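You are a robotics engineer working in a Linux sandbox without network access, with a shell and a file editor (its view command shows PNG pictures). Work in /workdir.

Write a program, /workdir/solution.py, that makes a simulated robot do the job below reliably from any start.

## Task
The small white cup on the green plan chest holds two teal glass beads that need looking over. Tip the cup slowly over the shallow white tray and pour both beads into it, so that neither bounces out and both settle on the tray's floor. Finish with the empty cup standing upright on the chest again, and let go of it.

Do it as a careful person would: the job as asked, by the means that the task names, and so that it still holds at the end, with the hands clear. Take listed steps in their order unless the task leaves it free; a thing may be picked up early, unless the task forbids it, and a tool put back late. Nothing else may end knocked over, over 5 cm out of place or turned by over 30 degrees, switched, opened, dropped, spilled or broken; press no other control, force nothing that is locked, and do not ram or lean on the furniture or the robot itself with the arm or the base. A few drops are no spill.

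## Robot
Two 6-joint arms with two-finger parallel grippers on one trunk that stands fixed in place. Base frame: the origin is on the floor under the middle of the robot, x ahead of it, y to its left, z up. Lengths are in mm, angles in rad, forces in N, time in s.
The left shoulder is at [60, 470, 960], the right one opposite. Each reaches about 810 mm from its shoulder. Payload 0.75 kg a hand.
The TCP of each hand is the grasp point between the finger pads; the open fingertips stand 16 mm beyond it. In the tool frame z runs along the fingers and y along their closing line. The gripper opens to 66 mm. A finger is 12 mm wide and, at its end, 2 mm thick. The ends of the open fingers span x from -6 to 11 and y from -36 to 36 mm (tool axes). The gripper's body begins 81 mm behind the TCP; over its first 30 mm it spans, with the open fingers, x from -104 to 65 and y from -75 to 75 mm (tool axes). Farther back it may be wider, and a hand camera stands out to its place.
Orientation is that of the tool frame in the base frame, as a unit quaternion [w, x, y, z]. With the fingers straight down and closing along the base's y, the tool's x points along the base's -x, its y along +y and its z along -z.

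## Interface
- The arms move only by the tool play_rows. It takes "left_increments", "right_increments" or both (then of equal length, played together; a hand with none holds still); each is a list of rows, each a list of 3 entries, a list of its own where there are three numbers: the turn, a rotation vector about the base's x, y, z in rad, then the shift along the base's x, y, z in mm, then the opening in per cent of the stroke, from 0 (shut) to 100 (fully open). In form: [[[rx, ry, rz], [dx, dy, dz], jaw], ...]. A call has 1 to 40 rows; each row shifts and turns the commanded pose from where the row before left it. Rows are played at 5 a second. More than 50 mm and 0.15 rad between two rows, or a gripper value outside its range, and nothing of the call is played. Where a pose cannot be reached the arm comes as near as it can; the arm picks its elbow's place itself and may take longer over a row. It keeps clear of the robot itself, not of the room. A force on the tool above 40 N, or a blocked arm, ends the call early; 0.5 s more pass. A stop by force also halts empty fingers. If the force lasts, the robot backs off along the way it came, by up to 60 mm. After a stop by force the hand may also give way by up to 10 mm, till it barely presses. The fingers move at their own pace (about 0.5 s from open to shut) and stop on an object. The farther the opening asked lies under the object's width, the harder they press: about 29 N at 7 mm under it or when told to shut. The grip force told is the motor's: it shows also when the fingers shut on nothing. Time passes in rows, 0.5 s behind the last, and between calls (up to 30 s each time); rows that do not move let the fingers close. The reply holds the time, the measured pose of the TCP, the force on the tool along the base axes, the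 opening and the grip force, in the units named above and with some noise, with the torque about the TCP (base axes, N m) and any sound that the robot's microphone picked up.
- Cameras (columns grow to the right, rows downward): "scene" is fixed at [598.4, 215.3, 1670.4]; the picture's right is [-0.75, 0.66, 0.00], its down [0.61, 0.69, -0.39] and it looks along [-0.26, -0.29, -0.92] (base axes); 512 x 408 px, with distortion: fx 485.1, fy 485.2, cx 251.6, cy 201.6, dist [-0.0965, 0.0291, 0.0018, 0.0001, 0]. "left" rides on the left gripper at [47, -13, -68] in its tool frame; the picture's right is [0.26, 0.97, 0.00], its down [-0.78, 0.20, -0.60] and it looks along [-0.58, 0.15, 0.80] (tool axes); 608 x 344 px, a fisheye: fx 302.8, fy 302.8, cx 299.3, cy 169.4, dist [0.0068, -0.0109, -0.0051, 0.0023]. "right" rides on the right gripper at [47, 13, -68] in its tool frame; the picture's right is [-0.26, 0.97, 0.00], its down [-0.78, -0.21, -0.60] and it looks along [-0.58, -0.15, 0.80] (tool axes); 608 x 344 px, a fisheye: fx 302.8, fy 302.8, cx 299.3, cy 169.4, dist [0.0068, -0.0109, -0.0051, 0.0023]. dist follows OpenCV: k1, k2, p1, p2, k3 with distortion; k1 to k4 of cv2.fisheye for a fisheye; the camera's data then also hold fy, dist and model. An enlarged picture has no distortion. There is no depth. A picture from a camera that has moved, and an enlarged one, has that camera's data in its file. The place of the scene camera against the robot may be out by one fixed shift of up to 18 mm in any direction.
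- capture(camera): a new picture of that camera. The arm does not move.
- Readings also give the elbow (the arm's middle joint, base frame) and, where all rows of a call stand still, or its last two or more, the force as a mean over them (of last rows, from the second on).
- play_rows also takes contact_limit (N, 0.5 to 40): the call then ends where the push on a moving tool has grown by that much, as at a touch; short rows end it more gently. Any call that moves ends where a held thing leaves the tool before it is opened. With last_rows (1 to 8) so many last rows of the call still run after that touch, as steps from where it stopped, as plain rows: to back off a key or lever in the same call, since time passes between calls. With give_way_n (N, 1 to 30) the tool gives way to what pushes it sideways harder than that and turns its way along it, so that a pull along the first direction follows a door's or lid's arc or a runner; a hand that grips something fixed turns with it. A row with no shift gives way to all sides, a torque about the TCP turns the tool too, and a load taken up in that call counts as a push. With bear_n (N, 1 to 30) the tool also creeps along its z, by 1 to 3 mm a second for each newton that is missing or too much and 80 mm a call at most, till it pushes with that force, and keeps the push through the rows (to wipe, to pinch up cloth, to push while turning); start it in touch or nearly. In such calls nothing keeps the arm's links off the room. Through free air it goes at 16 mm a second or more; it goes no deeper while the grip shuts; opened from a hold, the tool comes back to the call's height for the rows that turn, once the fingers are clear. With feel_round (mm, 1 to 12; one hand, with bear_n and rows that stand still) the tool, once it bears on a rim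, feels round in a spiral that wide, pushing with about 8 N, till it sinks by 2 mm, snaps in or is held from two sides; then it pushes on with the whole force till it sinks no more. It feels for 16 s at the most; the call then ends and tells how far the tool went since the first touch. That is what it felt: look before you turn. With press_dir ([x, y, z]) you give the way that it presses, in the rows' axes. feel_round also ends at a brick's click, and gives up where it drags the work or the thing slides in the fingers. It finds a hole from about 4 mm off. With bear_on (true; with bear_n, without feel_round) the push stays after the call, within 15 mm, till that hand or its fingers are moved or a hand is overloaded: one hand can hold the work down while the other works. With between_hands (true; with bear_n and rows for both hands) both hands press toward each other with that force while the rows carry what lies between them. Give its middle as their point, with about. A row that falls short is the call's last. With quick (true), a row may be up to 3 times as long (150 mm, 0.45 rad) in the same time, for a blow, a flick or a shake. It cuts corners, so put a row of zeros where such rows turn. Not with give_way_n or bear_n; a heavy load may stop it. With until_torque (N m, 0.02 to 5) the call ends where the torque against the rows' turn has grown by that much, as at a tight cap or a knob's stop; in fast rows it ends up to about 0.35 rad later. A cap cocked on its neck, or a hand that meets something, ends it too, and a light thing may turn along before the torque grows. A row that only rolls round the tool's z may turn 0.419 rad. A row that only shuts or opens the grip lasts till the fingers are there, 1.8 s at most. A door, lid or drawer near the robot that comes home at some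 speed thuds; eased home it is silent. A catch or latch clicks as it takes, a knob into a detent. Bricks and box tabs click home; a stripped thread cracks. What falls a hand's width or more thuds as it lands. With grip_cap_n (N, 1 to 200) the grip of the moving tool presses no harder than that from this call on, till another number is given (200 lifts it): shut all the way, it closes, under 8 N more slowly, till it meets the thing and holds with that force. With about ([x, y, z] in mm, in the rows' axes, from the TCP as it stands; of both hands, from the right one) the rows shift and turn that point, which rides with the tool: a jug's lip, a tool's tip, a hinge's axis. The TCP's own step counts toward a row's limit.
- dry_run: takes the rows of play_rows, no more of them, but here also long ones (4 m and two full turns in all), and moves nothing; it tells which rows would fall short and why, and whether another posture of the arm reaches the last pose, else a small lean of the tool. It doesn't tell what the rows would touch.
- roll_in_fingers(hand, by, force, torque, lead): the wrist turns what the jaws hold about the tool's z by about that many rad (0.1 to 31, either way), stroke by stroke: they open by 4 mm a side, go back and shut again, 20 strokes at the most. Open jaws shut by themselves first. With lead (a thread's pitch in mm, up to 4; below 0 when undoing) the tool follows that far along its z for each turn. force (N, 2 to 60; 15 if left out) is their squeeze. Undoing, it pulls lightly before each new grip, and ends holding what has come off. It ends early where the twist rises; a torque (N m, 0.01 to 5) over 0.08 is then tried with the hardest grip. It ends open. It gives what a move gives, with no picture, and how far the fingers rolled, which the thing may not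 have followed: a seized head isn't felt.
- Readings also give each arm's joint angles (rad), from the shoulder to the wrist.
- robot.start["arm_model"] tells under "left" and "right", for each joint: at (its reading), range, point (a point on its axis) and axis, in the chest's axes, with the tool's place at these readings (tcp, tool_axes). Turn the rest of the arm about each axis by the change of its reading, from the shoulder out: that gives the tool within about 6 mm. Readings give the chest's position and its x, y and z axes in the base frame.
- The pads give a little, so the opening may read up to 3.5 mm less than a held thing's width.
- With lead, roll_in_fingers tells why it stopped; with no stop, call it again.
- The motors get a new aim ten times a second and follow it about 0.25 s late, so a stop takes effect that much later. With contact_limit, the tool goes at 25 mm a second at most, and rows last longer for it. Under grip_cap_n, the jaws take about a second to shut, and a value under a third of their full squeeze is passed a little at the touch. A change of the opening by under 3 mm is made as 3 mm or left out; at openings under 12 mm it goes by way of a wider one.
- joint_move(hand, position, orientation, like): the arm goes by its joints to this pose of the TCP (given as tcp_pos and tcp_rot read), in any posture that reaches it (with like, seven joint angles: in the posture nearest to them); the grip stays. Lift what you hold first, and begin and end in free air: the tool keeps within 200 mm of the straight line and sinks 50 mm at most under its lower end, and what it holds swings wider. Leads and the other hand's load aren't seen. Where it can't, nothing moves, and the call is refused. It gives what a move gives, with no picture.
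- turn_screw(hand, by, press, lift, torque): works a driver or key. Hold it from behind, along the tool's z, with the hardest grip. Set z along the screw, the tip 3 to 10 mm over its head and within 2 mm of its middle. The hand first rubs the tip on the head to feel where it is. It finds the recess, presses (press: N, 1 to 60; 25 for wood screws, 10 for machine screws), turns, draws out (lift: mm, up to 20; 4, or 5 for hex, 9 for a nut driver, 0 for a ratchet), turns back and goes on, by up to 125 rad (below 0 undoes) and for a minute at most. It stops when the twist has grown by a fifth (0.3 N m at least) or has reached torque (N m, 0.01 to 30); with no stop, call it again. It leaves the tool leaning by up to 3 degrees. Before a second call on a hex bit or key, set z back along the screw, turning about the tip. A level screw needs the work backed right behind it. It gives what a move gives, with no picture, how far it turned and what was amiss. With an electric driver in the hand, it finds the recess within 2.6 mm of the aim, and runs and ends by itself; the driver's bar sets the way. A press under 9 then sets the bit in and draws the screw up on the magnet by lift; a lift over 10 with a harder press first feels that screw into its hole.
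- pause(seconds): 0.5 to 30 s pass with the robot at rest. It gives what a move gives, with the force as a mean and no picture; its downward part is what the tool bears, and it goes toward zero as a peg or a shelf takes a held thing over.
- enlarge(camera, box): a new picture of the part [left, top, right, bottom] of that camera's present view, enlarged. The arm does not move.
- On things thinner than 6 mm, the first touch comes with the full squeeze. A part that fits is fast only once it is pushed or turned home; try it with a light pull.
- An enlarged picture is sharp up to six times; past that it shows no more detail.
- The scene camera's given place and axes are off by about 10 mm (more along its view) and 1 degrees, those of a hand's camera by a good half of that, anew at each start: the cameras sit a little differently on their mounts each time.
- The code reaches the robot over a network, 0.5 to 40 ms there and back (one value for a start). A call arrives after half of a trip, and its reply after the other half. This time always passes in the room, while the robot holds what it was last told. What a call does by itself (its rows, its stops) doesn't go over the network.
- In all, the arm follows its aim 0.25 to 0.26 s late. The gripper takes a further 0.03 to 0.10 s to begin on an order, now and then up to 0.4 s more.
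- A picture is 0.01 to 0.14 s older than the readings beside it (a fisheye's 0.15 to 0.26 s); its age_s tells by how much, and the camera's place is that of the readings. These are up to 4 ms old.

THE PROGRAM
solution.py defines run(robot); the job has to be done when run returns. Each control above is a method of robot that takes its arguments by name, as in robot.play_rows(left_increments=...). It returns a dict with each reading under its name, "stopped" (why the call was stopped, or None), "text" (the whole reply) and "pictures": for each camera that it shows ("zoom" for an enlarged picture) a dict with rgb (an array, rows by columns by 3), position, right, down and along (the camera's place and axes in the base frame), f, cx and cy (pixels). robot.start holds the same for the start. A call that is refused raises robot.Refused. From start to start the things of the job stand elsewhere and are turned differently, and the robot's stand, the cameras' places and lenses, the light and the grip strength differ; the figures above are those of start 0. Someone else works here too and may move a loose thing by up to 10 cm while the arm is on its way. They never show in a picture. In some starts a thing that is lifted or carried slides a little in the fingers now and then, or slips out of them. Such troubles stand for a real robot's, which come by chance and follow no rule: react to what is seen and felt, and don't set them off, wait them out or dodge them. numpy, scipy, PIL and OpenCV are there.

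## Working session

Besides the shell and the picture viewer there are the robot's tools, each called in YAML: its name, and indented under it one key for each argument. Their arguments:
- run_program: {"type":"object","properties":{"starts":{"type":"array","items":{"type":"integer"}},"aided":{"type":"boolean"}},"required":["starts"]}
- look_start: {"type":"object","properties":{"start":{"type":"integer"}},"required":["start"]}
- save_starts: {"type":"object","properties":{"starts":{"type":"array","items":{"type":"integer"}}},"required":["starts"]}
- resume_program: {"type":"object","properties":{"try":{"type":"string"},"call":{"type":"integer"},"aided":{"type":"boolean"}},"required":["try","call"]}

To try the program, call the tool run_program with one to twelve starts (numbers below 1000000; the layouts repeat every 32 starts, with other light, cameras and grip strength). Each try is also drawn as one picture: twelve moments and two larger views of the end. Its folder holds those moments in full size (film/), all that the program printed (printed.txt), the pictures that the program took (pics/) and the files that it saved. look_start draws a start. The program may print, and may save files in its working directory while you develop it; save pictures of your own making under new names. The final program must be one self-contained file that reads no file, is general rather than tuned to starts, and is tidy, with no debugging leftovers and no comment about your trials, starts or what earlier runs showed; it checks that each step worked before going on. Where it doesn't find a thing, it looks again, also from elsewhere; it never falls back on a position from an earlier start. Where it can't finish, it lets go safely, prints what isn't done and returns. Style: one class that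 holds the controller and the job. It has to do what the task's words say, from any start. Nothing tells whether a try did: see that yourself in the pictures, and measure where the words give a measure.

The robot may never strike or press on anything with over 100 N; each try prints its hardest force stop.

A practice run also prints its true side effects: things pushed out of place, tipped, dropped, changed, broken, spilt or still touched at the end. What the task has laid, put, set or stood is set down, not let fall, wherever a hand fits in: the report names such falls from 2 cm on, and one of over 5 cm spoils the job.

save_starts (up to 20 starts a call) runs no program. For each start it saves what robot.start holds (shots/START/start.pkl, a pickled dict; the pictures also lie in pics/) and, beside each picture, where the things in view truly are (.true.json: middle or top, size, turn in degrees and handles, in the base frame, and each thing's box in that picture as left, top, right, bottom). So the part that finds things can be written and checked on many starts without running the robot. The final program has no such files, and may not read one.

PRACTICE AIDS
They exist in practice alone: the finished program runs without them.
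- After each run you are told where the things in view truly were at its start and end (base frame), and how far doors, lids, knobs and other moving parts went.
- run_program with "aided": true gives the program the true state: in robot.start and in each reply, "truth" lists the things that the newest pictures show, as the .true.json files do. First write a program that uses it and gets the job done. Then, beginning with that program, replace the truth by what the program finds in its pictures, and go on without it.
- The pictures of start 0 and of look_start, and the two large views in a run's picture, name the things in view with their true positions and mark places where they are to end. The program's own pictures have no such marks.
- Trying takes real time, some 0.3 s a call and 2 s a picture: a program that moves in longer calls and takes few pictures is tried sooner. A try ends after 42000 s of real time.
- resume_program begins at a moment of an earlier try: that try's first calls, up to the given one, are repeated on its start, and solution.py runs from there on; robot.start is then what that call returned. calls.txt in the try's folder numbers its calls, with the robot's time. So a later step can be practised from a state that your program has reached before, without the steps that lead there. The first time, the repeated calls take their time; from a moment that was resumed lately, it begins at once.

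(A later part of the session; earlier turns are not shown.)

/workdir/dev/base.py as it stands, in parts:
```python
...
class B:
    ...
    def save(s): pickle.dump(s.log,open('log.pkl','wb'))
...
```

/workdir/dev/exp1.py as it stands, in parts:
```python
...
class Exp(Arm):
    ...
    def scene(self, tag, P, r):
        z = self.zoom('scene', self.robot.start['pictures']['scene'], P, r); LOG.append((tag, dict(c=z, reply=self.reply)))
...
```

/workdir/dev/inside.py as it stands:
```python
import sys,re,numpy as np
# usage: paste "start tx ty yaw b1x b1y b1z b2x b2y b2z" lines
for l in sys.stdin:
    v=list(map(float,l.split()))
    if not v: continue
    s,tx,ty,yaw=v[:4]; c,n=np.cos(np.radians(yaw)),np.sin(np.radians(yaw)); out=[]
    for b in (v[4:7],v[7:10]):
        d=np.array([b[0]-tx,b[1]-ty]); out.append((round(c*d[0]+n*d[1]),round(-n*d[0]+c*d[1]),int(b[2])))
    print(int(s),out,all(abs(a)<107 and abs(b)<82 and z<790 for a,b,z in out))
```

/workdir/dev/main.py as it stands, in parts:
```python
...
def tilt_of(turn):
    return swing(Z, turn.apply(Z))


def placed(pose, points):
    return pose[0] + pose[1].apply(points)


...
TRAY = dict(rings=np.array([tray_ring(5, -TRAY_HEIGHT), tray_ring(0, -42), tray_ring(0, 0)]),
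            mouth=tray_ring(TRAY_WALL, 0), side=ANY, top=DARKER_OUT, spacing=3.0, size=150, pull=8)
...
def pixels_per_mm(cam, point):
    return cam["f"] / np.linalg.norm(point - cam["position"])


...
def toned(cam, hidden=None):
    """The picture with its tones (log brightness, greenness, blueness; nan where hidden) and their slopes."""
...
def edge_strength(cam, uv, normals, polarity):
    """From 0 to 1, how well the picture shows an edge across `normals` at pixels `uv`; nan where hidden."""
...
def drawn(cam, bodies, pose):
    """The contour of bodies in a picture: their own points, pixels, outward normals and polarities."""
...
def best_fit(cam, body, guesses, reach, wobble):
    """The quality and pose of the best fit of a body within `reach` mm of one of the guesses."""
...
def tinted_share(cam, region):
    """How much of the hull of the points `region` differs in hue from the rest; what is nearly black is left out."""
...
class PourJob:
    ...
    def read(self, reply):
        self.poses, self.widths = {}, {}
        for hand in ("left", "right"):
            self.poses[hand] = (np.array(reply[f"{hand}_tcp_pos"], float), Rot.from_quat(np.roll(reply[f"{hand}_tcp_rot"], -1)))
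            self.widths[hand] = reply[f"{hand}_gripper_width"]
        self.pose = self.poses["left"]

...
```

run_program:
  starts: [256,260,259,263,266,268,270,273,277,280,283,286]

```text
start 256: the program ran to its end; ended at 99 s after 61 calls; force stops 0; side effects: none; picture: runs/026_start256/film.png
truly, at the start (base frame, mm): glazed cup middle [629.0, 35.0, 808.0], turned 45.0 degrees; developing tray middle [503.0, -88.0, 801.0], turned -134.0 degrees; barrel bead middle [623.0, 29.0, 787.0], turned 45.0 degrees; light box power switch middle [439.0, -283.0, 789.0], turned to -0.0 degrees (shut 0.0, open 50.0); tracing sheet middle [608.0, -297.0, 812.0], turned 45.0 degrees
truly, at the end (base frame, mm): glazed cup middle [636.0, 34.0, 808.0], turned 62.0 degrees; developing tray middle [503.0, -88.0, 801.0], turned -134.0 degrees; barrel bead middle [400.0, -116.0, 785.0], turned 100.0 degrees; barrel bead middle [453.0, -59.0, 787.0], turned 54.0 degrees; light box power switch middle [439.0, -283.0, 789.0], turned to -0.0 degrees (shut 0.0, open 50.0); record player speed dial middle [806.0, 63.0, 857.0], turned to 0.0 degrees (shut 0.0, open 60.0); tracing sheet middle [608.0, -297.0, 812.0], turned 45.0 degrees; light box middle [608.0, -297.0, 793.0], turned -135.0 degrees; plan chest prints drawer middle [743.0, -8.0, 702.0], slid to 0.0 (shut 0.0, open 403.0)
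truly, parts that move: light box power switch turns from 0 (shut) to 50 (open) degrees: -0 at the start, -0 to -0 on the way, -0 at the end; record player speed dial turns from 0 (shut) to 60 (open) degrees: 0 at the start, 0 to 0 on the way, 0 at the end; plan chest prints drawer slides from 0 (shut) to 403 (open) mm: 0 at the start, 0 to 0 on the way, 0 at the end; plan chest postcards drawer slides from 0 (shut) to 403 (open) mm: 0 at the start, 0 to 0 on the way, 0 at the end; record player cue lever turns from 0 (shut) to 50 (open) degrees: 0 at the start, 0 to 0 on the way, 0 at the end; record player tone arm turns from 0 (shut) to 32 (open) degrees: 0 at the start, 0 to 0 on the way, 0 at the end; record player platter turns from 0 (shut) to 360 (open) degrees: 0 at the start, 0 to 0 on the way, 0 at the end; plan chest paintings drawer slides from 0 (shut) to 403 (open) mm: 0 at the start, 0 to 0 on the way, 0 at the end
Done: both beads lie in the tray and the cup stands on the chest.

start 260: the program ran to its end; ended at 105 s after 67 calls; force stops 0; side effects: none; picture: runs/026_start260/film.png
truly, at the start (base frame, mm): glazed cup middle [665.0, 141.0, 808.0], turned 45.0 degrees; developing tray middle [499.0, 1.0, 801.0], turned 36.0 degrees; barrel bead middle [671.0, 148.0, 787.0], turned 45.0 degrees; barrel bead middle [658.0, 135.0, 787.0], turned 45.0 degrees; light box power switch middle [474.0, -177.0, 789.0], turned to -0.0 degrees (shut 0.0, open 50.0)
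truly, at the end (base frame, mm): glazed cup middle [679.0, 135.0, 808.0], turned 49.0 degrees; developing tray middle [498.0, 1.0, 801.0], turned 36.0 degrees; barrel bead middle [461.0, -23.0, 785.0], turned 114.0 degrees; barrel bead middle [396.0, -2.0, 785.0], turned -51.0 degrees; light box power switch middle [474.0, -177.0, 789.0], turned to -0.0 degrees (shut 0.0, open 50.0); record player speed dial middle [841.0, 170.0, 857.0], turned to 0.0 degrees (shut 0.0, open 60.0); plan chest prints drawer middle [778.0, 98.0, 702.0], slid to 0.0 (shut 0.0, open 403.0); tracing sheet middle [643.0, -191.0, 812.0], turned 45.0 degrees; light box middle [643.0, -191.0, 793.0], turned -135.0 degrees
truly, parts that move: light box power switch turns from 0 (shut) to 50 (open) degrees: -0 at the start, -0 to -0 on the way, -0 at the end; record player speed dial turns from 0 (shut) to 60 (open) degrees: 0 at the start, 0 to 0 on the way, 0 at the end; plan chest prints drawer slides from 0 (shut) to 403 (open) mm: 0 at the start, 0 to 0 on the way, 0 at the end; plan chest postcards drawer slides from 0 (shut) to 403 (open) mm: 0 at the start, 0 to 0 on the way, 0 at the end; record player cue lever turns from 0 (shut) to 50 (open) degrees: 0 at the start, 0 to 0 on the way, 0 at the end; record player tone arm turns from 0 (shut) to 32 (open) degrees: 0 at the start, 0 to 0 on the way, 0 at the end; plan chest paintings drawer slides from 0 (shut) to 403 (open) mm: 0 at the start, 0 to 0 on the way, 0 at the end; record player platter turns from 0 (shut) to 360 (open) degrees: 0 at the start, 0 to 0 on the way, 0 at the end
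Done: both beads lie in the tray and the cup stands on the chest.

start 259: the program ran to its end; ended at 104 s after 61 calls; force stops 0; side effects: none; picture: runs/026_start259/film.png
truly, at the start (base frame, mm): glazed cup middle [629.0, 106.0, 808.0], turned 45.0 degrees; developing tray middle [497.0, -2.0, 801.0], turned 49.0 degrees; barrel bead middle [636.0, 112.0, 787.0], turned 45.0 degrees; barrel bead middle [623.0, 100.0, 787.0], turned 45.0 degrees; light box power switch middle [439.0, -213.0, 789.0], turned to -0.0 degrees (shut 0.0, open 50.0)
truly, at the end (base frame, mm): glazed cup middle [641.0, 102.0, 808.0], turned 47.0 degrees; developing tray middle [497.0, -2.0, 801.0], turned 49.0 degrees; barrel bead middle [423.0, 21.0, 785.0], turned -113.0 degrees; barrel bead middle [456.0, 48.0, 787.0], turned -51.0 degrees; light box power switch middle [439.0, -213.0, 789.0], turned to -0.0 degrees (shut 0.0, open 50.0); record player speed dial middle [806.0, 134.0, 857.0], turned to 0.0 degrees (shut 0.0, open 60.0); plan chest prints drawer middle [743.0, 63.0, 702.0], slid to 0.0 (shut 0.0, open 403.0); tracing sheet middle [608.0, -226.0, 812.0], turned 45.0 degrees; light box middle [608.0, -226.0, 793.0], turned -135.0 degrees
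truly, parts that move: light box power switch turns from 0 (shut) to 50 (open) degrees: -0 at the start, -0 to -0 on the way, -0 at the end; record player speed dial turns from 0 (shut) to 60 (open) degrees: 0 at the start, 0 to 0 on the way, 0 at the end; plan chest prints drawer slides from 0 (shut) to 403 (open) mm: 0 at the start, 0 to 0 on the way, 0 at the end; plan chest postcards drawer slides from 0 (shut) to 403 (open) mm: 0 at the start, 0 to 0 on the way, 0 at the end; record player cue lever turns from 0 (shut) to 50 (open) degrees: 0 at the start, 0 to 0 on the way, 0 at the end; record player tone arm turns from 0 (shut) to 32 (open) degrees: 0 at the start, 0 to 0 on the way, 0 at the end; plan chest paintings drawer slides from 0 (shut) to 403 (open) mm: 0 at the start, 0 to 0 on the way, 0 at the end; record player platter turns from 0 (shut) to 360 (open) degrees: 0 at the start, 0 to 0 on the way, 0 at the end
Done: both beads lie in the tray and the cup stands on the chest.

start 263: the program ran to its end; ended at 151 s after 84 calls; force stops 0; side effects: none; picture: runs/026_start263/film.png
truly, at the start (base frame, mm): glazed cup middle [629.0, 106.0, 808.0], turned 45.0 degrees; developing tray middle [441.0, -55.0, 801.0], turned -127.0 degrees; barrel bead middle [636.0, 112.0, 787.0], turned 45.0 degrees; barrel bead middle [623.0, 100.0, 787.0], turned 45.0 degrees; light box power switch middle [439.0, -213.0, 789.0], turned to -0.0 degrees (shut 0.0, open 50.0)
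truly, at the end (base frame, mm): glazed cup middle [642.0, 105.0, 808.0], turned 50.0 degrees; developing tray middle [441.0, -55.0, 801.0], turned -127.0 degrees; barrel bead middle [450.0, -15.0, 785.0], turned 26.0 degrees; barrel bead middle [441.0, -124.0, 787.0], turned 65.0 degrees; record player speed dial middle [806.0, 134.0, 857.0], turned to 0.0 degrees (shut 0.0, open 60.0); light box power switch middle [439.0, -213.0, 789.0], turned to -0.0 degrees (shut 0.0, open 50.0); plan chest prints drawer middle [743.0, 63.0, 702.0], slid to 0.0 (shut 0.0, open 403.0); tracing sheet middle [608.0, -226.0, 812.0], turned 45.0 degrees
truly, parts that move: light box power switch turns from 0 (shut) to 50 (open) degrees: -0 at the start, -0 to -0 on the way, -0 at the end; record player speed dial turns from 0 (shut) to 60 (open) degrees: 0 at the start, 0 to 0 on the way, 0 at the end; plan chest prints drawer slides from 0 (shut) to 403 (open) mm: 0 at the start, 0 to 0 on the way, 0 at the end; plan chest postcards drawer slides from 0 (shut) to 403 (open) mm: 0 at the start, 0 to 0 on the way, 0 at the end; record player cue lever turns from 0 (shut) to 50 (open) degrees: 0 at the start, 0 to 0 on the way, 0 at the end; record player tone arm turns from 0 (shut) to 32 (open) degrees: 0 at the start, 0 to 0 on the way, 0 at the end; plan chest paintings drawer slides from 0 (shut) to 403 (open) mm: 0 at the start, 0 to 0 on the way, 0 at the end; record player platter turns from 0 (shut) to 360 (open) degrees: 0 at the start, 0 to 0 on the way, 0 at the end
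Done: both beads lie in the tray and the cup stands on the chest.

start 266: the program ran to its end; ended at 102 s after 61 calls; force stops 0; side effects: none; picture: runs/026_start266/film.png
truly, at the start (base frame, mm): glazed cup middle [629.0, 106.0, 808.0], turned 45.0 degrees; developing tray middle [478.0, -16.0, 801.0], turned -135.0 degrees; barrel bead middle [636.0, 112.0, 787.0], turned 45.0 degrees; barrel bead middle [623.0, 100.0, 787.0], turned 45.0 degrees; light box power switch middle [439.0, -213.0, 789.0], turned to -0.0 degrees (shut 0.0, open 50.0)
truly, at the end (base frame, mm): glazed cup middle [643.0, 104.0, 808.0], turned 48.0 degrees; developing tray middle [478.0, -16.0, 801.0], turned -135.0 degrees; barrel bead middle [395.0, -19.0, 785.0], turned 107.0 degrees; barrel bead middle [404.0, -31.0, 785.0], turned -12.0 degrees; light box power switch middle [439.0, -213.0, 789.0], turned to -0.0 degrees (shut 0.0, open 50.0); record player speed dial middle [806.0, 134.0, 857.0], turned to 0.0 degrees (shut 0.0, open 60.0); plan chest prints drawer middle [743.0, 63.0, 702.0], slid to 0.0 (shut 0.0, open 403.0); tracing sheet middle [608.0, -226.0, 812.0], turned 45.0 degrees; light box middle [608.0, -226.0, 793.0], turned -135.0 degrees
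truly, parts that move: light box power switch turns from 0 (shut) to 50 (open) degrees: -0 at the start, -0 to -0 on the way, -0 at the end; record player speed dial turns from 0 (shut) to 60 (open) degrees: 0 at the start, 0 to 0 on the way, 0 at the end; plan chest prints drawer slides from 0 (shut) to 403 (open) mm: 0 at the start, 0 to 0 on the way, 0 at the end; plan chest postcards drawer slides from 0 (shut) to 403 (open) mm: 0 at the start, 0 to 0 on the way, 0 at the end; record player cue lever turns from 0 (shut) to 50 (open) degrees: 0 at the start, 0 to 0 on the way, 0 at the end; record player tone arm turns from 0 (shut) to 32 (open) degrees: 0 at the start, 0 to 0 on the way, 0 at the end; record player platter turns from 0 (shut) to 360 (open) degrees: 0 at the start, 0 to 0 on the way, 0 at the end; plan chest paintings drawer slides from 0 (shut) to 403 (open) mm: 0 at the start, 0 to 0 on the way, 0 at the end
Done: both beads lie in the tray and the cup stands on the chest.

start 268: the program ran to its end; ended at 102 s after 61 calls; force stops 0; side effects: none; picture: runs/026_start268/film.png
truly, at the start (base frame, mm): glazed cup middle [665.0, 141.0, 808.0], turned 45.0 degrees; developing tray middle [482.0, 1.0, 801.0], turned 49.0 degrees; barrel bead middle [671.0, 148.0, 787.0], turned 45.0 degrees; barrel bead middle [658.0, 135.0, 787.0], turned 45.0 degrees; light box power switch middle [474.0, -177.0, 789.0], turned to -0.0 degrees (shut 0.0, open 50.0)
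truly, at the end (base frame, mm): glazed cup middle [677.0, 137.0, 808.0], turned 59.0 degrees; developing tray middle [482.0, 1.0, 801.0], turned 49.0 degrees; barrel bead middle [454.0, 79.0, 787.0], turned -41.0 degrees; barrel bead middle [430.0, 29.0, 787.0], turned 14.0 degrees; light box power switch middle [474.0, -177.0, 789.0], turned to -0.0 degrees (shut 0.0, open 50.0); record player speed dial middle [841.0, 170.0, 857.0], turned to 0.0 degrees (shut 0.0, open 60.0); plan chest prints drawer middle [778.0, 98.0, 702.0], slid to 0.0 (shut 0.0, open 403.0); tracing sheet middle [643.0, -191.0, 812.0], turned 45.0 degrees; light box middle [643.0, -191.0, 793.0], turned -135.0 degrees
truly, parts that move: light box power switch turns from 0 (shut) to 50 (open) degrees: -0 at the start, -0 to -0 on the way, -0 at the end; record player speed dial turns from 0 (shut) to 60 (open) degrees: 0 at the start, 0 to 0 on the way, 0 at the end; plan chest prints drawer slides from 0 (shut) to 403 (open) mm: 0 at the start, 0 to 0 on the way, 0 at the end; plan chest postcards drawer slides from 0 (shut) to 403 (open) mm: 0 at the start, 0 to 0 on the way, 0 at the end; record player cue lever turns from 0 (shut) to 50 (open) degrees: 0 at the start, 0 to 0 on the way, 0 at the end; record player tone arm turns from 0 (shut) to 32 (open) degrees: 0 at the start, 0 to 0 on the way, 0 at the end; record player platter turns from 0 (shut) to 360 (open) degrees: 0 at the start, 0 to 0 on the way, 0 at the end; plan chest paintings drawer slides from 0 (shut) to 403 (open) mm: 0 at the start, 0 to 0 on the way, 0 at the end
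Done: both beads lie in the tray and the cup stands on the chest.

start 270: the program ran to its end; ended at 105 s after 62 calls; force stops 0; side effects: none; picture: runs/026_start270/film.png
truly, at the start (base frame, mm): glazed cup middle [629.0, 106.0, 808.0], turned 45.0 degrees; developing tray middle [450.0, -39.0, 801.0], turned -131.0 degrees; barrel bead middle [623.0, 100.0, 787.0], turned 45.0 degrees; light box power switch middle [439.0, -213.0, 789.0], turned to -0.0 degrees (shut 0.0, open 50.0); tracing sheet middle [608.0, -226.0, 812.0], turned 45.0 degrees
truly, at the end (base frame, mm): glazed cup middle [631.0, 104.0, 808.0], turned 54.0 degrees; developing tray middle [450.0, -39.0, 801.0], turned -131.0 degrees; barrel bead middle [378.0, -11.0, 785.0], turned 36.0 degrees; barrel bead middle [399.0, -7.0, 787.0], turned 94.0 degrees; light box power switch middle [439.0, -213.0, 789.0], turned to -0.0 degrees (shut 0.0, open 50.0); record player speed dial middle [806.0, 134.0, 857.0], turned to 0.0 degrees (shut 0.0, open 60.0); plan chest prints drawer middle [743.0, 63.0, 702.0], slid to 0.0 (shut 0.0, open 403.0); tracing sheet middle [608.0, -226.0, 812.0], turned 45.0 degrees; light box middle [608.0, -226.0, 793.0], turned -135.0 degrees
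truly, parts that move: light box power switch turns from 0 (shut) to 50 (open) degrees: -0 at the start, -0 to -0 on the way, -0 at the end; record player speed dial turns from 0 (shut) to 60 (open) degrees: 0 at the start, 0 to 0 on the way, 0 at the end; plan chest prints drawer slides from 0 (shut) to 403 (open) mm: 0 at the start, 0 to 0 on the way, 0 at the end; plan chest postcards drawer slides from 0 (shut) to 403 (open) mm: 0 at the start, 0 to 0 on the way, 0 at the end; record player cue lever turns from 0 (shut) to 50 (open) degrees: 0 at the start, 0 to 0 on the way, 0 at the end; record player tone arm turns from 0 (shut) to 32 (open) degrees: 0 at the start, 0 to 0 on the way, 0 at the end; record player platter turns from 0 (shut) to 360 (open) degrees: 0 at the start, 0 to 0 on the way, 0 at the end; plan chest paintings drawer slides from 0 (shut) to 403 (open) mm: 0 at the start, 0 to 0 on the way, 0 at the end
Done: both beads lie in the tray and the cup stands on the chest.

start 273: the program ran to its end; ended at 102 s after 62 calls; force stops 0; side effects: none; picture: runs/026_start273/film.png
truly, at the start (base frame, mm): glazed cup middle [629.0, 106.0, 808.0], turned 45.0 degrees; developing tray middle [494.0, 11.0, 801.0], turned 50.0 degrees; barrel bead middle [623.0, 100.0, 787.0], turned 45.0 degrees; light box power switch middle [439.0, -213.0, 789.0], turned to -0.0 degrees (shut 0.0, open 50.0)
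truly, at the end (base frame, mm): glazed cup middle [633.0, 102.0, 808.0], turned 32.0 degrees; developing tray middle [494.0, 11.0, 801.0], turned 50.0 degrees; barrel bead middle [447.0, 55.0, 787.0], turned -151.0 degrees; barrel bead middle [483.0, 12.0, 785.0], turned -64.0 degrees; light box power switch middle [439.0, -213.0, 789.0], turned to -0.0 degrees (shut 0.0, open 50.0); record player speed dial middle [806.0, 134.0, 857.0], turned to 0.0 degrees (shut 0.0, open 60.0); tracing sheet middle [608.0, -226.0, 812.0], turned 45.0 degrees; plan chest prints drawer middle [743.0, 63.0, 702.0], slid to 0.0 (shut 0.0, open 403.0); light box middle [608.0, -226.0, 793.0], turned -135.0 degrees
truly, parts that move: light box power switch turns from 0 (shut) to 50 (open) degrees: -0 at the start, -0 to -0 on the way, -0 at the end; record player speed dial turns from 0 (shut) to 60 (open) degrees: 0 at the start, 0 to 0 on the way, 0 at the end; plan chest prints drawer slides from 0 (shut) to 403 (open) mm: 0 at the start, 0 to 0 on the way, 0 at the end; plan chest postcards drawer slides from 0 (shut) to 403 (open) mm: 0 at the start, 0 to 0 on the way, 0 at the end; record player cue lever turns from 0 (shut) to 50 (open) degrees: 0 at the start, 0 to 0 on the way, 0 at the end; record player tone arm turns from 0 (shut) to 32 (open) degrees: 0 at the start, 0 to 0 on the way, 0 at the end; record player platter turns from 0 (shut) to 360 (open) degrees: 0 at the start, 0 to 0 on the way, 0 at the end; plan chest paintings drawer slides from 0 (shut) to 403 (open) mm: 0 at the start, 0 to 0 on the way, 0 at the end
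Done: both beads lie in the tray and the cup stands on the chest.

start 277: the program ran to its end; ended at 96 s after 62 calls; force stops 0; side effects: none; picture: runs/026_start277/film.png
truly, at the start (base frame, mm): glazed cup middle [629.0, 35.0, 808.0], turned 45.0 degrees; developing tray middle [462.0, -96.0, 801.0], turned 38.0 degrees; barrel bead middle [636.0, 42.0, 787.0], turned 45.0 degrees; barrel bead middle [623.0, 29.0, 787.0], turned 45.0 degrees; light box power switch middle [439.0, -283.0, 789.0], turned to -0.0 degrees (shut 0.0, open 50.0); tracing sheet middle [608.0, -297.0, 812.0], turned 45.0 degrees; light box middle [608.0, -297.0, 793.0], turned -135.0 degrees
truly, at the end (base frame, mm): glazed cup middle [640.0, 27.0, 808.0], turned 61.0 degrees; developing tray middle [462.0, -96.0, 801.0], turned 38.0 degrees; barrel bead middle [465.0, -49.0, 787.0], turned 32.0 degrees; barrel bead middle [361.0, -99.0, 787.0], turned 57.0 degrees; light box power switch middle [439.0, -283.0, 789.0], turned to -0.0 degrees (shut 0.0, open 50.0); record player speed dial middle [806.0, 64.0, 857.0], turned to 0.0 degrees (shut 0.0, open 60.0); plan chest prints drawer middle [743.0, -8.0, 702.0], slid to 0.0 (shut 0.0, open 403.0); tracing sheet middle [608.0, -297.0, 812.0], turned 45.0 degrees; light box middle [608.0, -297.0, 793.0], turned -135.0 degrees
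truly, parts that move: light box power switch turns from 0 (shut) to 50 (open) degrees: -0 at the start, -0 to -0 on the way, -0 at the end; record player speed dial turns from 0 (shut) to 60 (open) degrees: 0 at the start, 0 to 0 on the way, 0 at the end; plan chest prints drawer slides from 0 (shut) to 403 (open) mm: 0 at the start, 0 to 0 on the way, 0 at the end; plan chest postcards drawer slides from 0 (shut) to 403 (open) mm: 0 at the start, 0 to 0 on the way, 0 at the end; record player cue lever turns from 0 (shut) to 50 (open) degrees: 0 at the start, 0 to 0 on the way, 0 at the end; record player tone arm turns from 0 (shut) to 32 (open) degrees: 0 at the start, 0 to 0 on the way, 0 at the end; plan chest paintings drawer slides from 0 (shut) to 403 (open) mm: 0 at the start, 0 to 0 on the way, 0 at the end; record player platter turns from 0 (shut) to 360 (open) degrees: 0 at the start, 0 to 0 on the way, 0 at the end
Done: both beads lie in the tray and the cup stands on the chest.

start 280: the program ran to its end; ended at 101 s after 61 calls; force stops 0; side effects: none; picture: runs/026_start280/film.png
truly, at the start (base frame, mm): glazed cup middle [629.0, 106.0, 808.0], turned 45.0 degrees; developing tray middle [501.0, -1.0, 801.0], turned 40.0 degrees; barrel bead middle [636.0, 112.0, 787.0], turned 45.0 degrees; barrel bead middle [623.0, 100.0, 787.0], turned 45.0 degrees; light box power switch middle [439.0, -213.0, 789.0], turned to -0.0 degrees (shut 0.0, open 50.0)
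truly, at the end (base frame, mm): glazed cup middle [638.0, 99.0, 808.0], turned 54.0 degrees; developing tray middle [501.0, -1.0, 801.0], turned 40.0 degrees; barrel bead middle [537.0, 37.0, 785.0], turned -114.0 degrees; barrel bead middle [529.0, -60.0, 787.0], turned 56.0 degrees; light box power switch middle [439.0, -213.0, 789.0], turned to -0.0 degrees (shut 0.0, open 50.0); record player speed dial middle [806.0, 134.0, 857.0], turned to 0.0 degrees (shut 0.0, open 60.0); tracing sheet middle [608.0, -226.0, 812.0], turned 45.0 degrees; light box middle [608.0, -226.0, 793.0], turned -135.0 degrees; plan chest prints drawer middle [743.0, 63.0, 702.0], slid to 0.0 (shut 0.0, open 403.0)
truly, parts that move: light box power switch turns from 0 (shut) to 50 (open) degrees: -0 at the start, -0 to -0 on the way, -0 at the end; record player speed dial turns from 0 (shut) to 60 (open) degrees: 0 at the start, 0 to 0 on the way, 0 at the end; plan chest prints drawer slides from 0 (shut) to 403 (open) mm: 0 at the start, 0 to 0 on the way, 0 at the end; plan chest postcards drawer slides from 0 (shut) to 403 (open) mm: 0 at the start, 0 to 0 on the way, 0 at the end; record player cue lever turns from 0 (shut) to 50 (open) degrees: 0 at the start, 0 to 0 on the way, 0 at the end; record player tone arm turns from 0 (shut) to 32 (open) degrees: 0 at the start, 0 to 0 on the way, 0 at the end; record player platter turns from 0 (shut) to 360 (open) degrees: 0 at the start, 0 to 0 on the way, 0 at the end; plan chest paintings drawer slides from 0 (shut) to 403 (open) mm: 0 at the start, 0 to 0 on the way, 0 at the end
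Done: both beads lie in the tray and the cup stands on the chest.

start 283: the program ran to its end; ended at 103 s after 61 calls; force stops 0; side effects: none; picture: runs/026_start283/film.png
truly, at the start (base frame, mm): glazed cup middle [629.0, 106.0, 808.0], turned 45.0 degrees; developing tray middle [445.0, -56.0, 801.0], turned -143.0 degrees; barrel bead middle [636.0, 112.0, 787.0], turned 45.0 degrees; barrel bead middle [623.0, 100.0, 787.0], turned 45.0 degrees; light box power switch middle [439.0, -213.0, 789.0], turned to -0.0 degrees (shut 0.0, open 50.0)
truly, at the end (base frame, mm): glazed cup middle [637.0, 101.0, 808.0], turned 53.0 degrees; developing tray middle [445.0, -56.0, 801.0], turned -143.0 degrees; barrel bead middle [446.0, -70.0, 787.0], turned 175.0 degrees; barrel bead middle [352.0, -88.0, 787.0], turned -65.0 degrees; light box power switch middle [439.0, -213.0, 789.0], turned to -0.0 degrees (shut 0.0, open 50.0); record player speed dial middle [806.0, 134.0, 857.0], turned to 0.0 degrees (shut 0.0, open 60.0); plan chest prints drawer middle [743.0, 63.0, 702.0], slid to 0.0 (shut 0.0, open 403.0); tracing sheet middle [608.0, -226.0, 812.0], turned 45.0 degrees; light box middle [608.0, -226.0, 793.0], turned -135.0 degrees
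truly, parts that move: light box power switch turns from 0 (shut) to 50 (open) degrees: -0 at the start, -0 to -0 on the way, -0 at the end; record player speed dial turns from 0 (shut) to 60 (open) degrees: 0 at the start, 0 to 0 on the way, 0 at the end; plan chest prints drawer slides from 0 (shut) to 403 (open) mm: 0 at the start, 0 to 0 on the way, 0 at the end; plan chest postcards drawer slides from 0 (shut) to 403 (open) mm: 0 at the start, 0 to 0 on the way, 0 at the end; record player cue lever turns from 0 (shut) to 50 (open) degrees: 0 at the start, 0 to 0 on the way, 0 at the end; record player tone arm turns from 0 (shut) to 32 (open) degrees: 0 at the start, 0 to 0 on the way, 0 at the end; record player platter turns from 0 (shut) to 360 (open) degrees: 0 at the start, 0 to 0 on the way, 0 at the end; plan chest paintings drawer slides from 0 (shut) to 403 (open) mm: 0 at the start, 0 to 0 on the way, 0 at the end
Done: both beads lie in the tray and the cup stands on the chest.

start 286: the program ran to its end; ended at 147 s after 103 calls; force stops 0; side effects: none; picture: runs/026_start286/film.png
truly, at the start (base frame, mm): glazed cup middle [629.0, 35.0, 808.0], turned 45.0 degrees; developing tray middle [468.0, -102.0, 801.0], turned -145.0 degrees; barrel bead middle [636.0, 42.0, 787.0], turned 45.0 degrees; barrel bead middle [623.0, 29.0, 787.0], turned 45.0 degrees; light box power switch middle [439.0, -283.0, 789.0], turned to -0.0 degrees (shut 0.0, open 50.0)
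truly, at the end (base frame, mm): glazed cup middle [635.0, 24.0, 808.0], turned 74.0 degrees; developing tray middle [468.0, -102.0, 801.0], turned -145.0 degrees; barrel bead middle [471.0, -81.0, 785.0], turned -95.0 degrees; barrel bead middle [433.0, -186.0, 787.0], turned -79.0 degrees; light box power switch middle [439.0, -283.0, 789.0], turned to -0.0 degrees (shut 0.0, open 50.0); record player speed dial middle [806.0, 64.0, 857.0], turned to 0.0 degrees (shut 0.0, open 60.0); plan chest prints drawer middle [743.0, -8.0, 702.0], slid to 0.0 (shut 0.0, open 403.0); tracing sheet middle [608.0, -297.0, 812.0], turned 45.0 degrees; light box middle [608.0, -297.0, 793.0], turned -135.0 degrees
truly, parts that move: light box power switch turns from 0 (shut) to 50 (open) degrees: -0 at the start, -0 to -0 on the way, -0 at the end; record player speed dial turns from 0 (shut) to 60 (open) degrees: 0 at the start, 0 to 0 on the way, 0 at the end; plan chest prints drawer slides from 0 (shut) to 403 (open) mm: 0 at the start, 0 to 0 on the way, 0 at the end; plan chest postcards drawer slides from 0 (shut) to 403 (open) mm: 0 at the start, 0 to 0 on the way, 0 at the end; record player cue lever turns from 0 (shut) to 50 (open) degrees: 0 at the start, 0 to 0 on the way, 0 at the end; record player tone arm turns from 0 (shut) to 32 (open) degrees: 0 at the start, 0 to 0 on the way, 0 at the end; plan chest paintings drawer slides from 0 (shut) to 403 (open) mm: 0 at the start, 0 to 0 on the way, 0 at the end; record player platter turns from 0 (shut) to 360 (open) degrees: 0 at the start, 0 to 0 on the way, 0 at the end
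Setback: the cup has slid in the fingers
Done: both beads lie in the tray and the cup stands on the chest.
```

```bash
cd /workdir && python dev/inside.py <<'E'
256 503 -88 -134 400 -116 785 453 -59 787
260 498 1 36 461 -23 785 396 -2 785
259 497 -2 49 423 21 785 456 48 787
263 441 -55 -127 450 -15 785 441 -124 787
266 478 -16 -135 395 -19 785 404 -31 785
268 482 1 49 454 79 787 430 29 787
270 450 -39 -131 378 -11 785 399 -7 787
273 494 11 50 447 55 787 483 12 785
277 462 -96 38 465 -49 787 361 -99 787
280 501 -1 40 537 37 785 529 -60 787
283 445 -56 -143 446 -70 787 352 -88 787
286 468 -102 -145 471 -81 785 433 -186 787
E
awk '{printf "%s:%s%s ", $1,$2,substr($4,1,1)} END{print ""}' runs/026_start263/calls.txt | fold -w 200; ls runs/026_start263/pics | grep png | tr '\n' ' '
```

```text
256 [(92, -55, 785), (14, -56, 787)] True
260 [(-44, 2, 785), (-84, 58, 785)] True
259 [(-31, 71, 785), (11, 64, 787)] True
263 [(-37, -17, 785), (55, 42, 787)] True
266 [(61, -57, 785), (63, -42, 785)] True
268 [(40, 72, 787), (-13, 58, 787)] True
270 [(26, -73, 785), (9, -59, 787)] True
273 [(3, 64, 787), (-6, 9, 785)] True
277 [(31, 35, 787), (-81, 60, 787)] True
280 [(52, 6, 785), (-16, -63, 787)] True
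283 [(8, 12, 787), (94, -30, 787)] True
286 [(-15, -15, 785), (77, 49, 787)] True
1:0.0c 2:0.5e 3:0.5c 4:4.0e 5:6.5p 6:8.9p 7:8.9c 8:11.0c 9:11.0e 10:11.6c 11:11.6e 12:17.4e 13:19.1e 14:21.1e 15:22.5e 16:24.1c 17:24.1e 18:24.2c 19:24.2e 20:27.9p 21:27.9c 22:27.9e 23:30.3c 24:30.3e 
25:36.0e 26:37.5e 27:39.0e 28:40.7e 29:43.0p 30:43.0c 31:43.0e 32:45.4p 33:47.1p 34:48.1p 35:50.0p 36:51.9p 37:51.9c 38:52.0e 39:55.8p 40:55.8c 41:55.8e 42:63.1p 43:69.5p 44:70.4p 45:70.4c 46:70.5e 47
:73.6c 48:73.6e 49:82.3e 50:84.2e 51:86.0e 52:87.3e 53:88.4c 54:88.4e 55:88.8c 56:88.9e 57:92.5p 58:101.0p 59:104.3p 60:106.0p 61:111.2p 62:112.3p 63:117.8p 64:122.6p 65:122.6c 66:122.6e 67:127.4p 68:
129.5p 69:130.4p 70:131.9p 71:134.9p 72:134.9c 73:134.9e 74:137.8p 75:137.8c 76:137.9e 77:144.3e 78:146.2e 79:147.9e 80:149.4e 81:150.6c 82:150.6e 83:150.7c 84:150.7e 
000_left.png 000_right.png 000_scene.png 001_scene.png 002_zoom.png 003_scene.png 004_zoom.png 008_left.png 009_left.png 010_zoom.png 011_right.png 013_zoom.png 014_zoom.png 016_zoom.png 017_zoom.png 018_zoom.png 020_scene.png 021_zoom.png 022_scene.png 023_zoom.png 025_left.png 026_zoom.png 027_right.png 029_zoom.png 030_zoom.png 032_zoom.png 033_zoom.png 034_zoom.png 037_left.png 038_zoom.png 045_left.png 046_zoom.png 049_left.png 050_zoom.png 056_left.png 057_zoom.png 058_right.png 059_zoom.png 060_zoom.png 062_zoom.png 063_zoom.png 064_zoom.png 066_scene.png 067_zoom.png 068_scene.png 069_zoom.png 081_left.png 082_zoom.png 090_left.png 091_zoom.png 093_right.png 094_zoom.png 095_zoom.png 097_zoom.png 098_zoom.png 099_zoom.png 100_scene.png 101_zoom.png 102_scene.png 103_zoom.png 
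```

View /workdir/runs/026_start263/film.png

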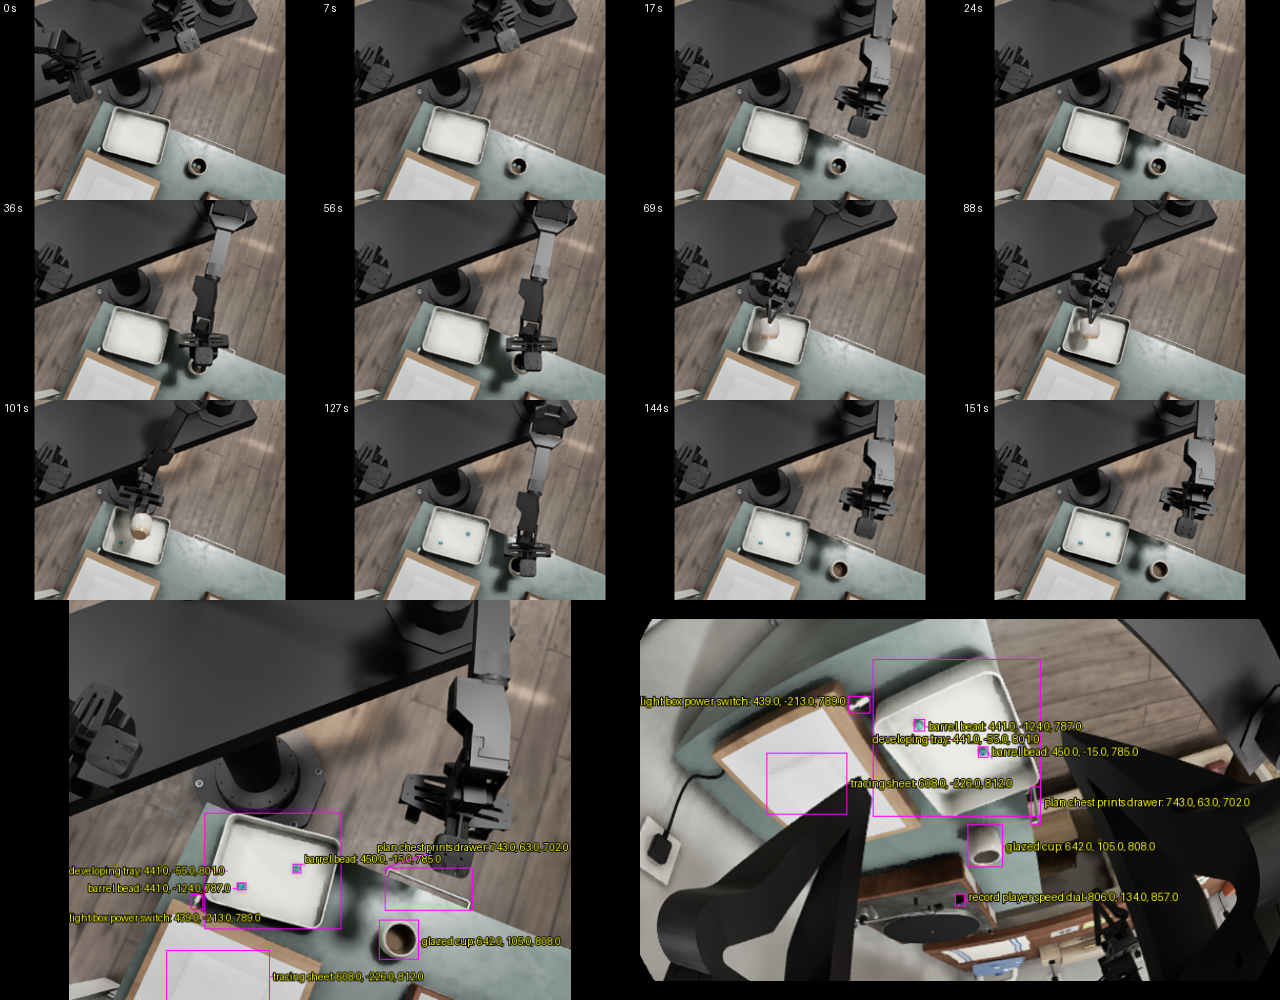

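```bash
cd /workdir && cat > dev/t263.py <<'E'
import sys,json; sys.path.insert(0,'/workdir/dev')
from main import *
from PIL import Image
d='/workdir/runs/026_start263/pics/'
print(open(d+'013_zoom.json').read()[:700])
ims=[Image.open(d+n+'.png').convert('RGB') for n in ('011_right','013_zoom','059_zoom')]
ims=[i.resize((int(i.width*400/i.height),400)) for i in ims]
m=Image.new('RGB',(sum(i.width for i in ims),400)); x=0
for i in ims: m.paste(i,(x,0)); x+=i.width
m.save('/workdir/dev/m.png')
E
python dev/t263.py
```

```text
{"position": [215.9, -226.8, 1139.3], "right": [-0.4821, 0.8735, 0.0687], "down": [0.5905, 0.2661, 0.7619], "along": [0.6472, 0.4078, -0.644], "f": 537.7, "cx": 302.0, "cy": 376.5, "age_s": 0.233}
```

View /workdir/dev/m.png

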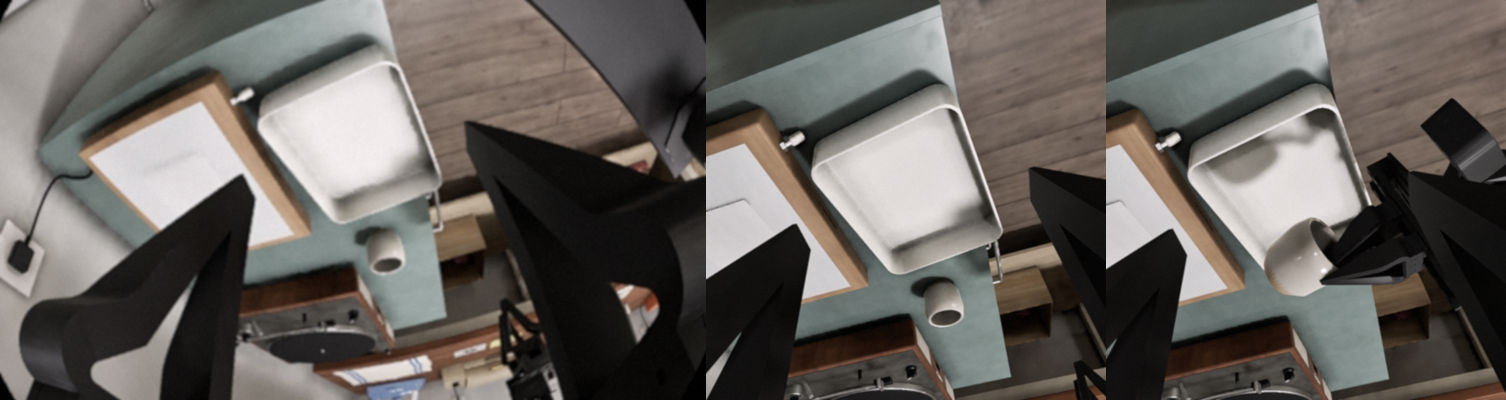

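```bash
cd /workdir && cat > dev/t263.py <<'E'
import sys,json; sys.path.insert(0,'/workdir/dev')
from main import *
from PIL import Image
np.set_printoptions(precision=1,suppress=True)
d='/workdir/runs/026_start263/pics/'
def load(n):
    c={k:(np.array(v) if isinstance(v,list) else v) for k,v in json.load(open(d+n+'.json')).items()}; c['rgb']=np.array(Image.open(d+n+'.png').convert('RGB')); return c
g=(np.array([441,-55,826.]),Rot.from_rotvec(np.radians(53)*Z)); out=[]
for n in ('013_zoom','029_zoom','059_zoom','094_zoom'):
    z=load(n); k=min(2.2/pixels_per_mm(z,g[0]),1); c=toned(z); print(n,z['rgb'].shape,'k',k)
    q,p=best_fit(c,TRAY,[g],50,.08); print(' q %.2f'%q,p[0],'tilt %.1f'%np.degrees(tilt_of(p[1]).magnitude()),'tint %.2f'%tinted_share(c,placed(p,TRAY['rings'].reshape(-1,3))))
    _,uv,nm,pol=drawn(c,[TRAY],p); s=np.nanmax([edge_strength(c,uv+o*nm,nm,pol) for o in (-1,0,1)],axis=0); im=z['rgb'].copy()
    for u,v in zip(uv,s): cv2.circle(im,tuple(u.round().astype(int).tolist()),1,(0,255,0) if v>.2 else (255,0,0),-1)
    out.append(cv2.resize(im,(500,500)))
Image.fromarray(np.hstack(out[:3])).save('/workdir/dev/m.png')
E
python dev/t263.py 2>&1 | grep -v Warn; python - <<'E'
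import glob,re,numpy as np
A=[];B=[]
for f in glob.glob('/workdir/runs/0[12][0-9]_*/out.txt'):
    if int(f.split('/')[-2][:3])<15: continue
    a=[float(m) for m in re.findall(r'#\d+ survey right tray q (\S+)',open(f).read())[:1]]; A+=a
    B+=[float(m) for m in re.findall(r'#\d+ tip<pour right tray q (\S+)',open(f).read())[:1]]
print(len(A),np.sort(A)[:12]); print(len(B),np.sort(B)[:12])
E
```

```text
013_zoom (608, 608, 3) k 1
 q 0.58 [455.  -53.  830.5] tilt 1.9 tint 0.00
029_zoom (608, 608, 3) k 1
 q 0.53 [455.2 -53.  830. ] tilt 2.3 tint 0.00
059_zoom (608, 608, 3) k 1
 q 0.56 [455.4 -52.8 829.9] tilt 2.2 tint 0.00
094_zoom (608, 608, 3) k 1
 q 0.56 [455.1 -53.1 830.5] tilt 1.8 tint 0.01
57 [0.63 0.7  0.72 0.75 0.75 0.75 0.77 0.77 0.77 0.79 0.79 0.79]
56 [0.55 0.59 0.6  0.6  0.62 0.62 0.62 0.63 0.64 0.65 0.65 0.65]
```

View /workdir/dev/m.png

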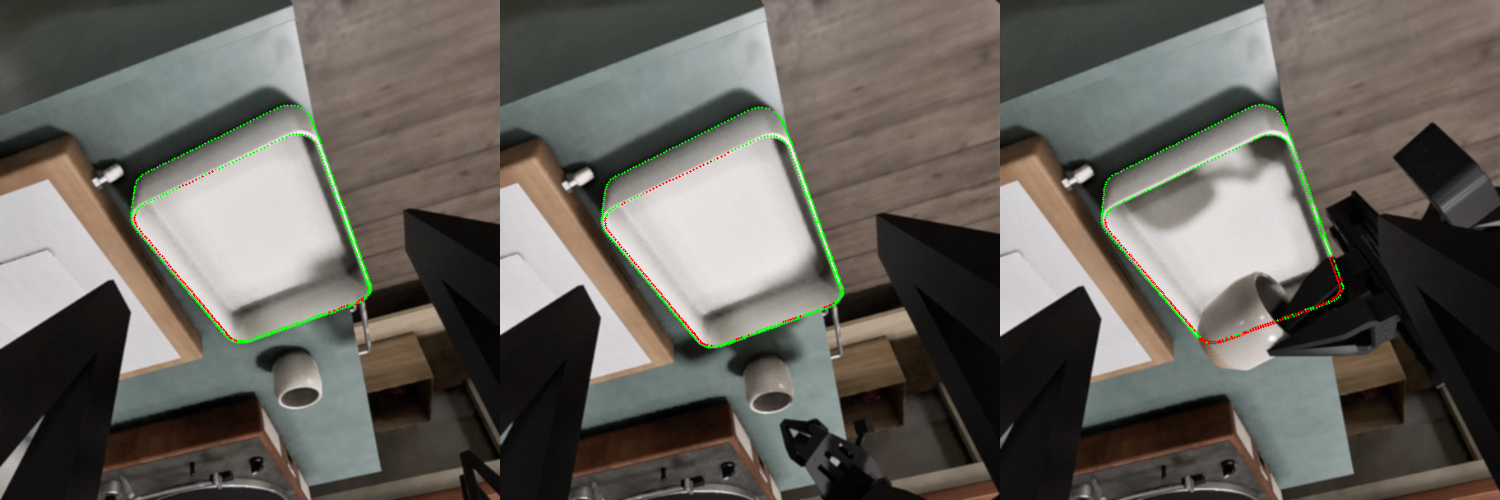

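```bash
cd /workdir && ls shots | wc -l; ls shots | sort -n | tr '\n' ' '; python - <<'E'
import glob,re,json,numpy as np
T={}
for f in glob.glob('/workdir/shots/*/pics/000_scene.true.json')+glob.glob('/workdir/shots/*/*scene.true.json'):
    j=json.load(open(f)); j=j if isinstance(j,list) else j.get('things',j)
    for t in j:
        if t['name']=='developing tray': T[int(f.split('/')[3])%32]=np.array(t['centre'][:2])
print(len(T))
good={};bad=[]
for f in glob.glob('/workdir/runs/0*/out.txt'):
    r=int(f.split('/')[-2][:3]); s=int(f.split('start')[1].split('/')[0])
    if r<13 or r==19: continue
    for m in re.finditer(r'#(\d+) (\S+) (\w+) tray q (\S+) \[([^\]]*)\]',open(f).read()):
        p=np.array(m[5].split(),float); e=np.linalg.norm(p[:2]-T[s%32]); q=float(m[4])
        if e<45: good.setdefault((m[3],m[2].split('<')[0]),{}).setdefault(s,[]).append(q)
        else: bad.append((q,r,s,m[3],round(e)))
for k,v in good.items(): print(k,len(v),sorted((round(float(np.median(x)),2),s) for s,x in v.items())[:7])
print(len(bad),sorted(bad)[::-1][:14])
E
```

```text
32
0 1 2 3 4 5 6 7 8 9 10 11 12 13 14 15 16 17 18 19 20 21 22 23 24 25 26 27 28 29 30 31 32
('scene', 'look_round') 57 [(0.65, 143), (0.66, 215), (0.7, 171), (0.72, 51), (0.72, 172), (0.78, 199), (0.79, 94)]
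('right', 'survey') 57 [(0.65, 46), (0.69, 215), (0.73, 130), (0.73, 160), (0.75, 168), (0.76, 219), (0.77, 152)]
('right', 'tip') 57 [(0.53, 135), (0.55, 215), (0.6, 134), (0.6, 241), (0.61, 219), (0.62, 46), (0.62, 166)]
('right', 'count_beads') 55 [(0.65, 46), (0.73, 130), (0.74, 135), (0.74, 152), (0.74, 160), (0.74, 173), (0.75, 51)]
('scene', 'count_beads') 9 [(0.65, 143), (0.76, 137), (0.77, 133), (0.79, 150), (0.85, 130), (0.91, 157), (0.94, 146)]
('right', 'follow_tray') 13 [(0.67, 215), (0.73, 219), (0.75, 210), (0.78, 228), (0.8, 241), (0.85, 199), (0.85, 249)]
('scene', 'tip') 6 [(0.71, 135), (0.72, 200), (0.82, 141), (0.88, 59), (0.88, 178), (0.91, 146)]
('left', 'count_beads') 2 [(0.79, 146), (0.86, 143)]
('right', 'look_round') 2 [(0.9, 163), (0.92, 143)]
143 [(0.78, 14, 133, 'right', 268), (0.77, 14, 130, 'right', 205), (0.75, 14, 134, 'right', 216), (0.75, 14, 133, 'scene', 170), (0.74, 14, 131, 'right', 239), (0.72, 14, 143, 'scene', 221), (0.71, 14, 136, 'right', 236), (0.7, 14, 137, 'right', 196), (0.67, 14, 138, 'right', 224), (0.67, 14, 133, 'scene', 174), (0.66, 14, 137, 'right', 197), (0.65, 14, 136, 'right', 249), (0.65, 14, 136, 'right', 236), (0.64, 14, 130, 'right', 200)]
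```

save_starts:
  starts: [400,401,402,403,404,405,406,407,408,409,410,411,412,413,414,415,416,417,418,419]

```text
shots/400: start.pkl, pics/000_scene.true.json, pics/000_right.true.json, pics/000_left.true.json
shots/401: start.pkl, pics/000_scene.true.json, pics/000_right.true.json, pics/000_left.true.json
shots/402: start.pkl, pics/000_scene.true.json, pics/000_right.true.json, pics/000_left.true.json
shots/403: start.pkl, pics/000_scene.true.json, pics/000_right.true.json, pics/000_left.true.json
shots/404: start.pkl, pics/000_scene.true.json, pics/000_right.true.json, pics/000_left.true.json
shots/405: start.pkl, pics/000_scene.true.json, pics/000_right.true.json, pics/000_left.true.json
shots/406: start.pkl, pics/000_scene.true.json, pics/000_right.true.json, pics/000_left.true.json
shots/407: start.pkl, pics/000_scene.true.json, pics/000_right.true.json, pics/000_left.true.json
shots/408: start.pkl, pics/000_scene.true.json, pics/000_right.true.json, pics/000_left.true.json
shots/409: start.pkl, pics/000_scene.true.json, pics/000_right.true.json, pics/000_left.true.json
shots/410: start.pkl, pics/000_scene.true.json, pics/000_right.true.json, pics/000_left.true.json
shots/411: start.pkl, pics/000_scene.true.json, pics/000_right.true.json, pics/000_left.true.json
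shots/412: start.pkl, pics/000_scene.true.json, pics/000_right.true.json, pics/000_left.true.json
shots/413: start.pkl, pics/000_scene.true.json, pics/000_right.true.json, pics/000_left.true.json
shots/414: start.pkl, pics/000_scene.true.json, pics/000_right.true.json, pics/000_left.true.json
shots/415: start.pkl, pics/000_scene.true.json, pics/000_right.true.json, pics/000_left.true.json
shots/416: start.pkl, pics/000_scene.true.json, pics/000_right.true.json, pics/000_left.true.json
shots/417: start.pkl, pics/000_scene.true.json, pics/000_right.true.json, pics/000_left.true.json
shots/418: start.pkl, pics/000_scene.true.json, pics/000_right.true.json, pics/000_left.true.json
shots/419: start.pkl, pics/000_scene.true.json, pics/000_right.true.json, pics/000_left.true.json
```

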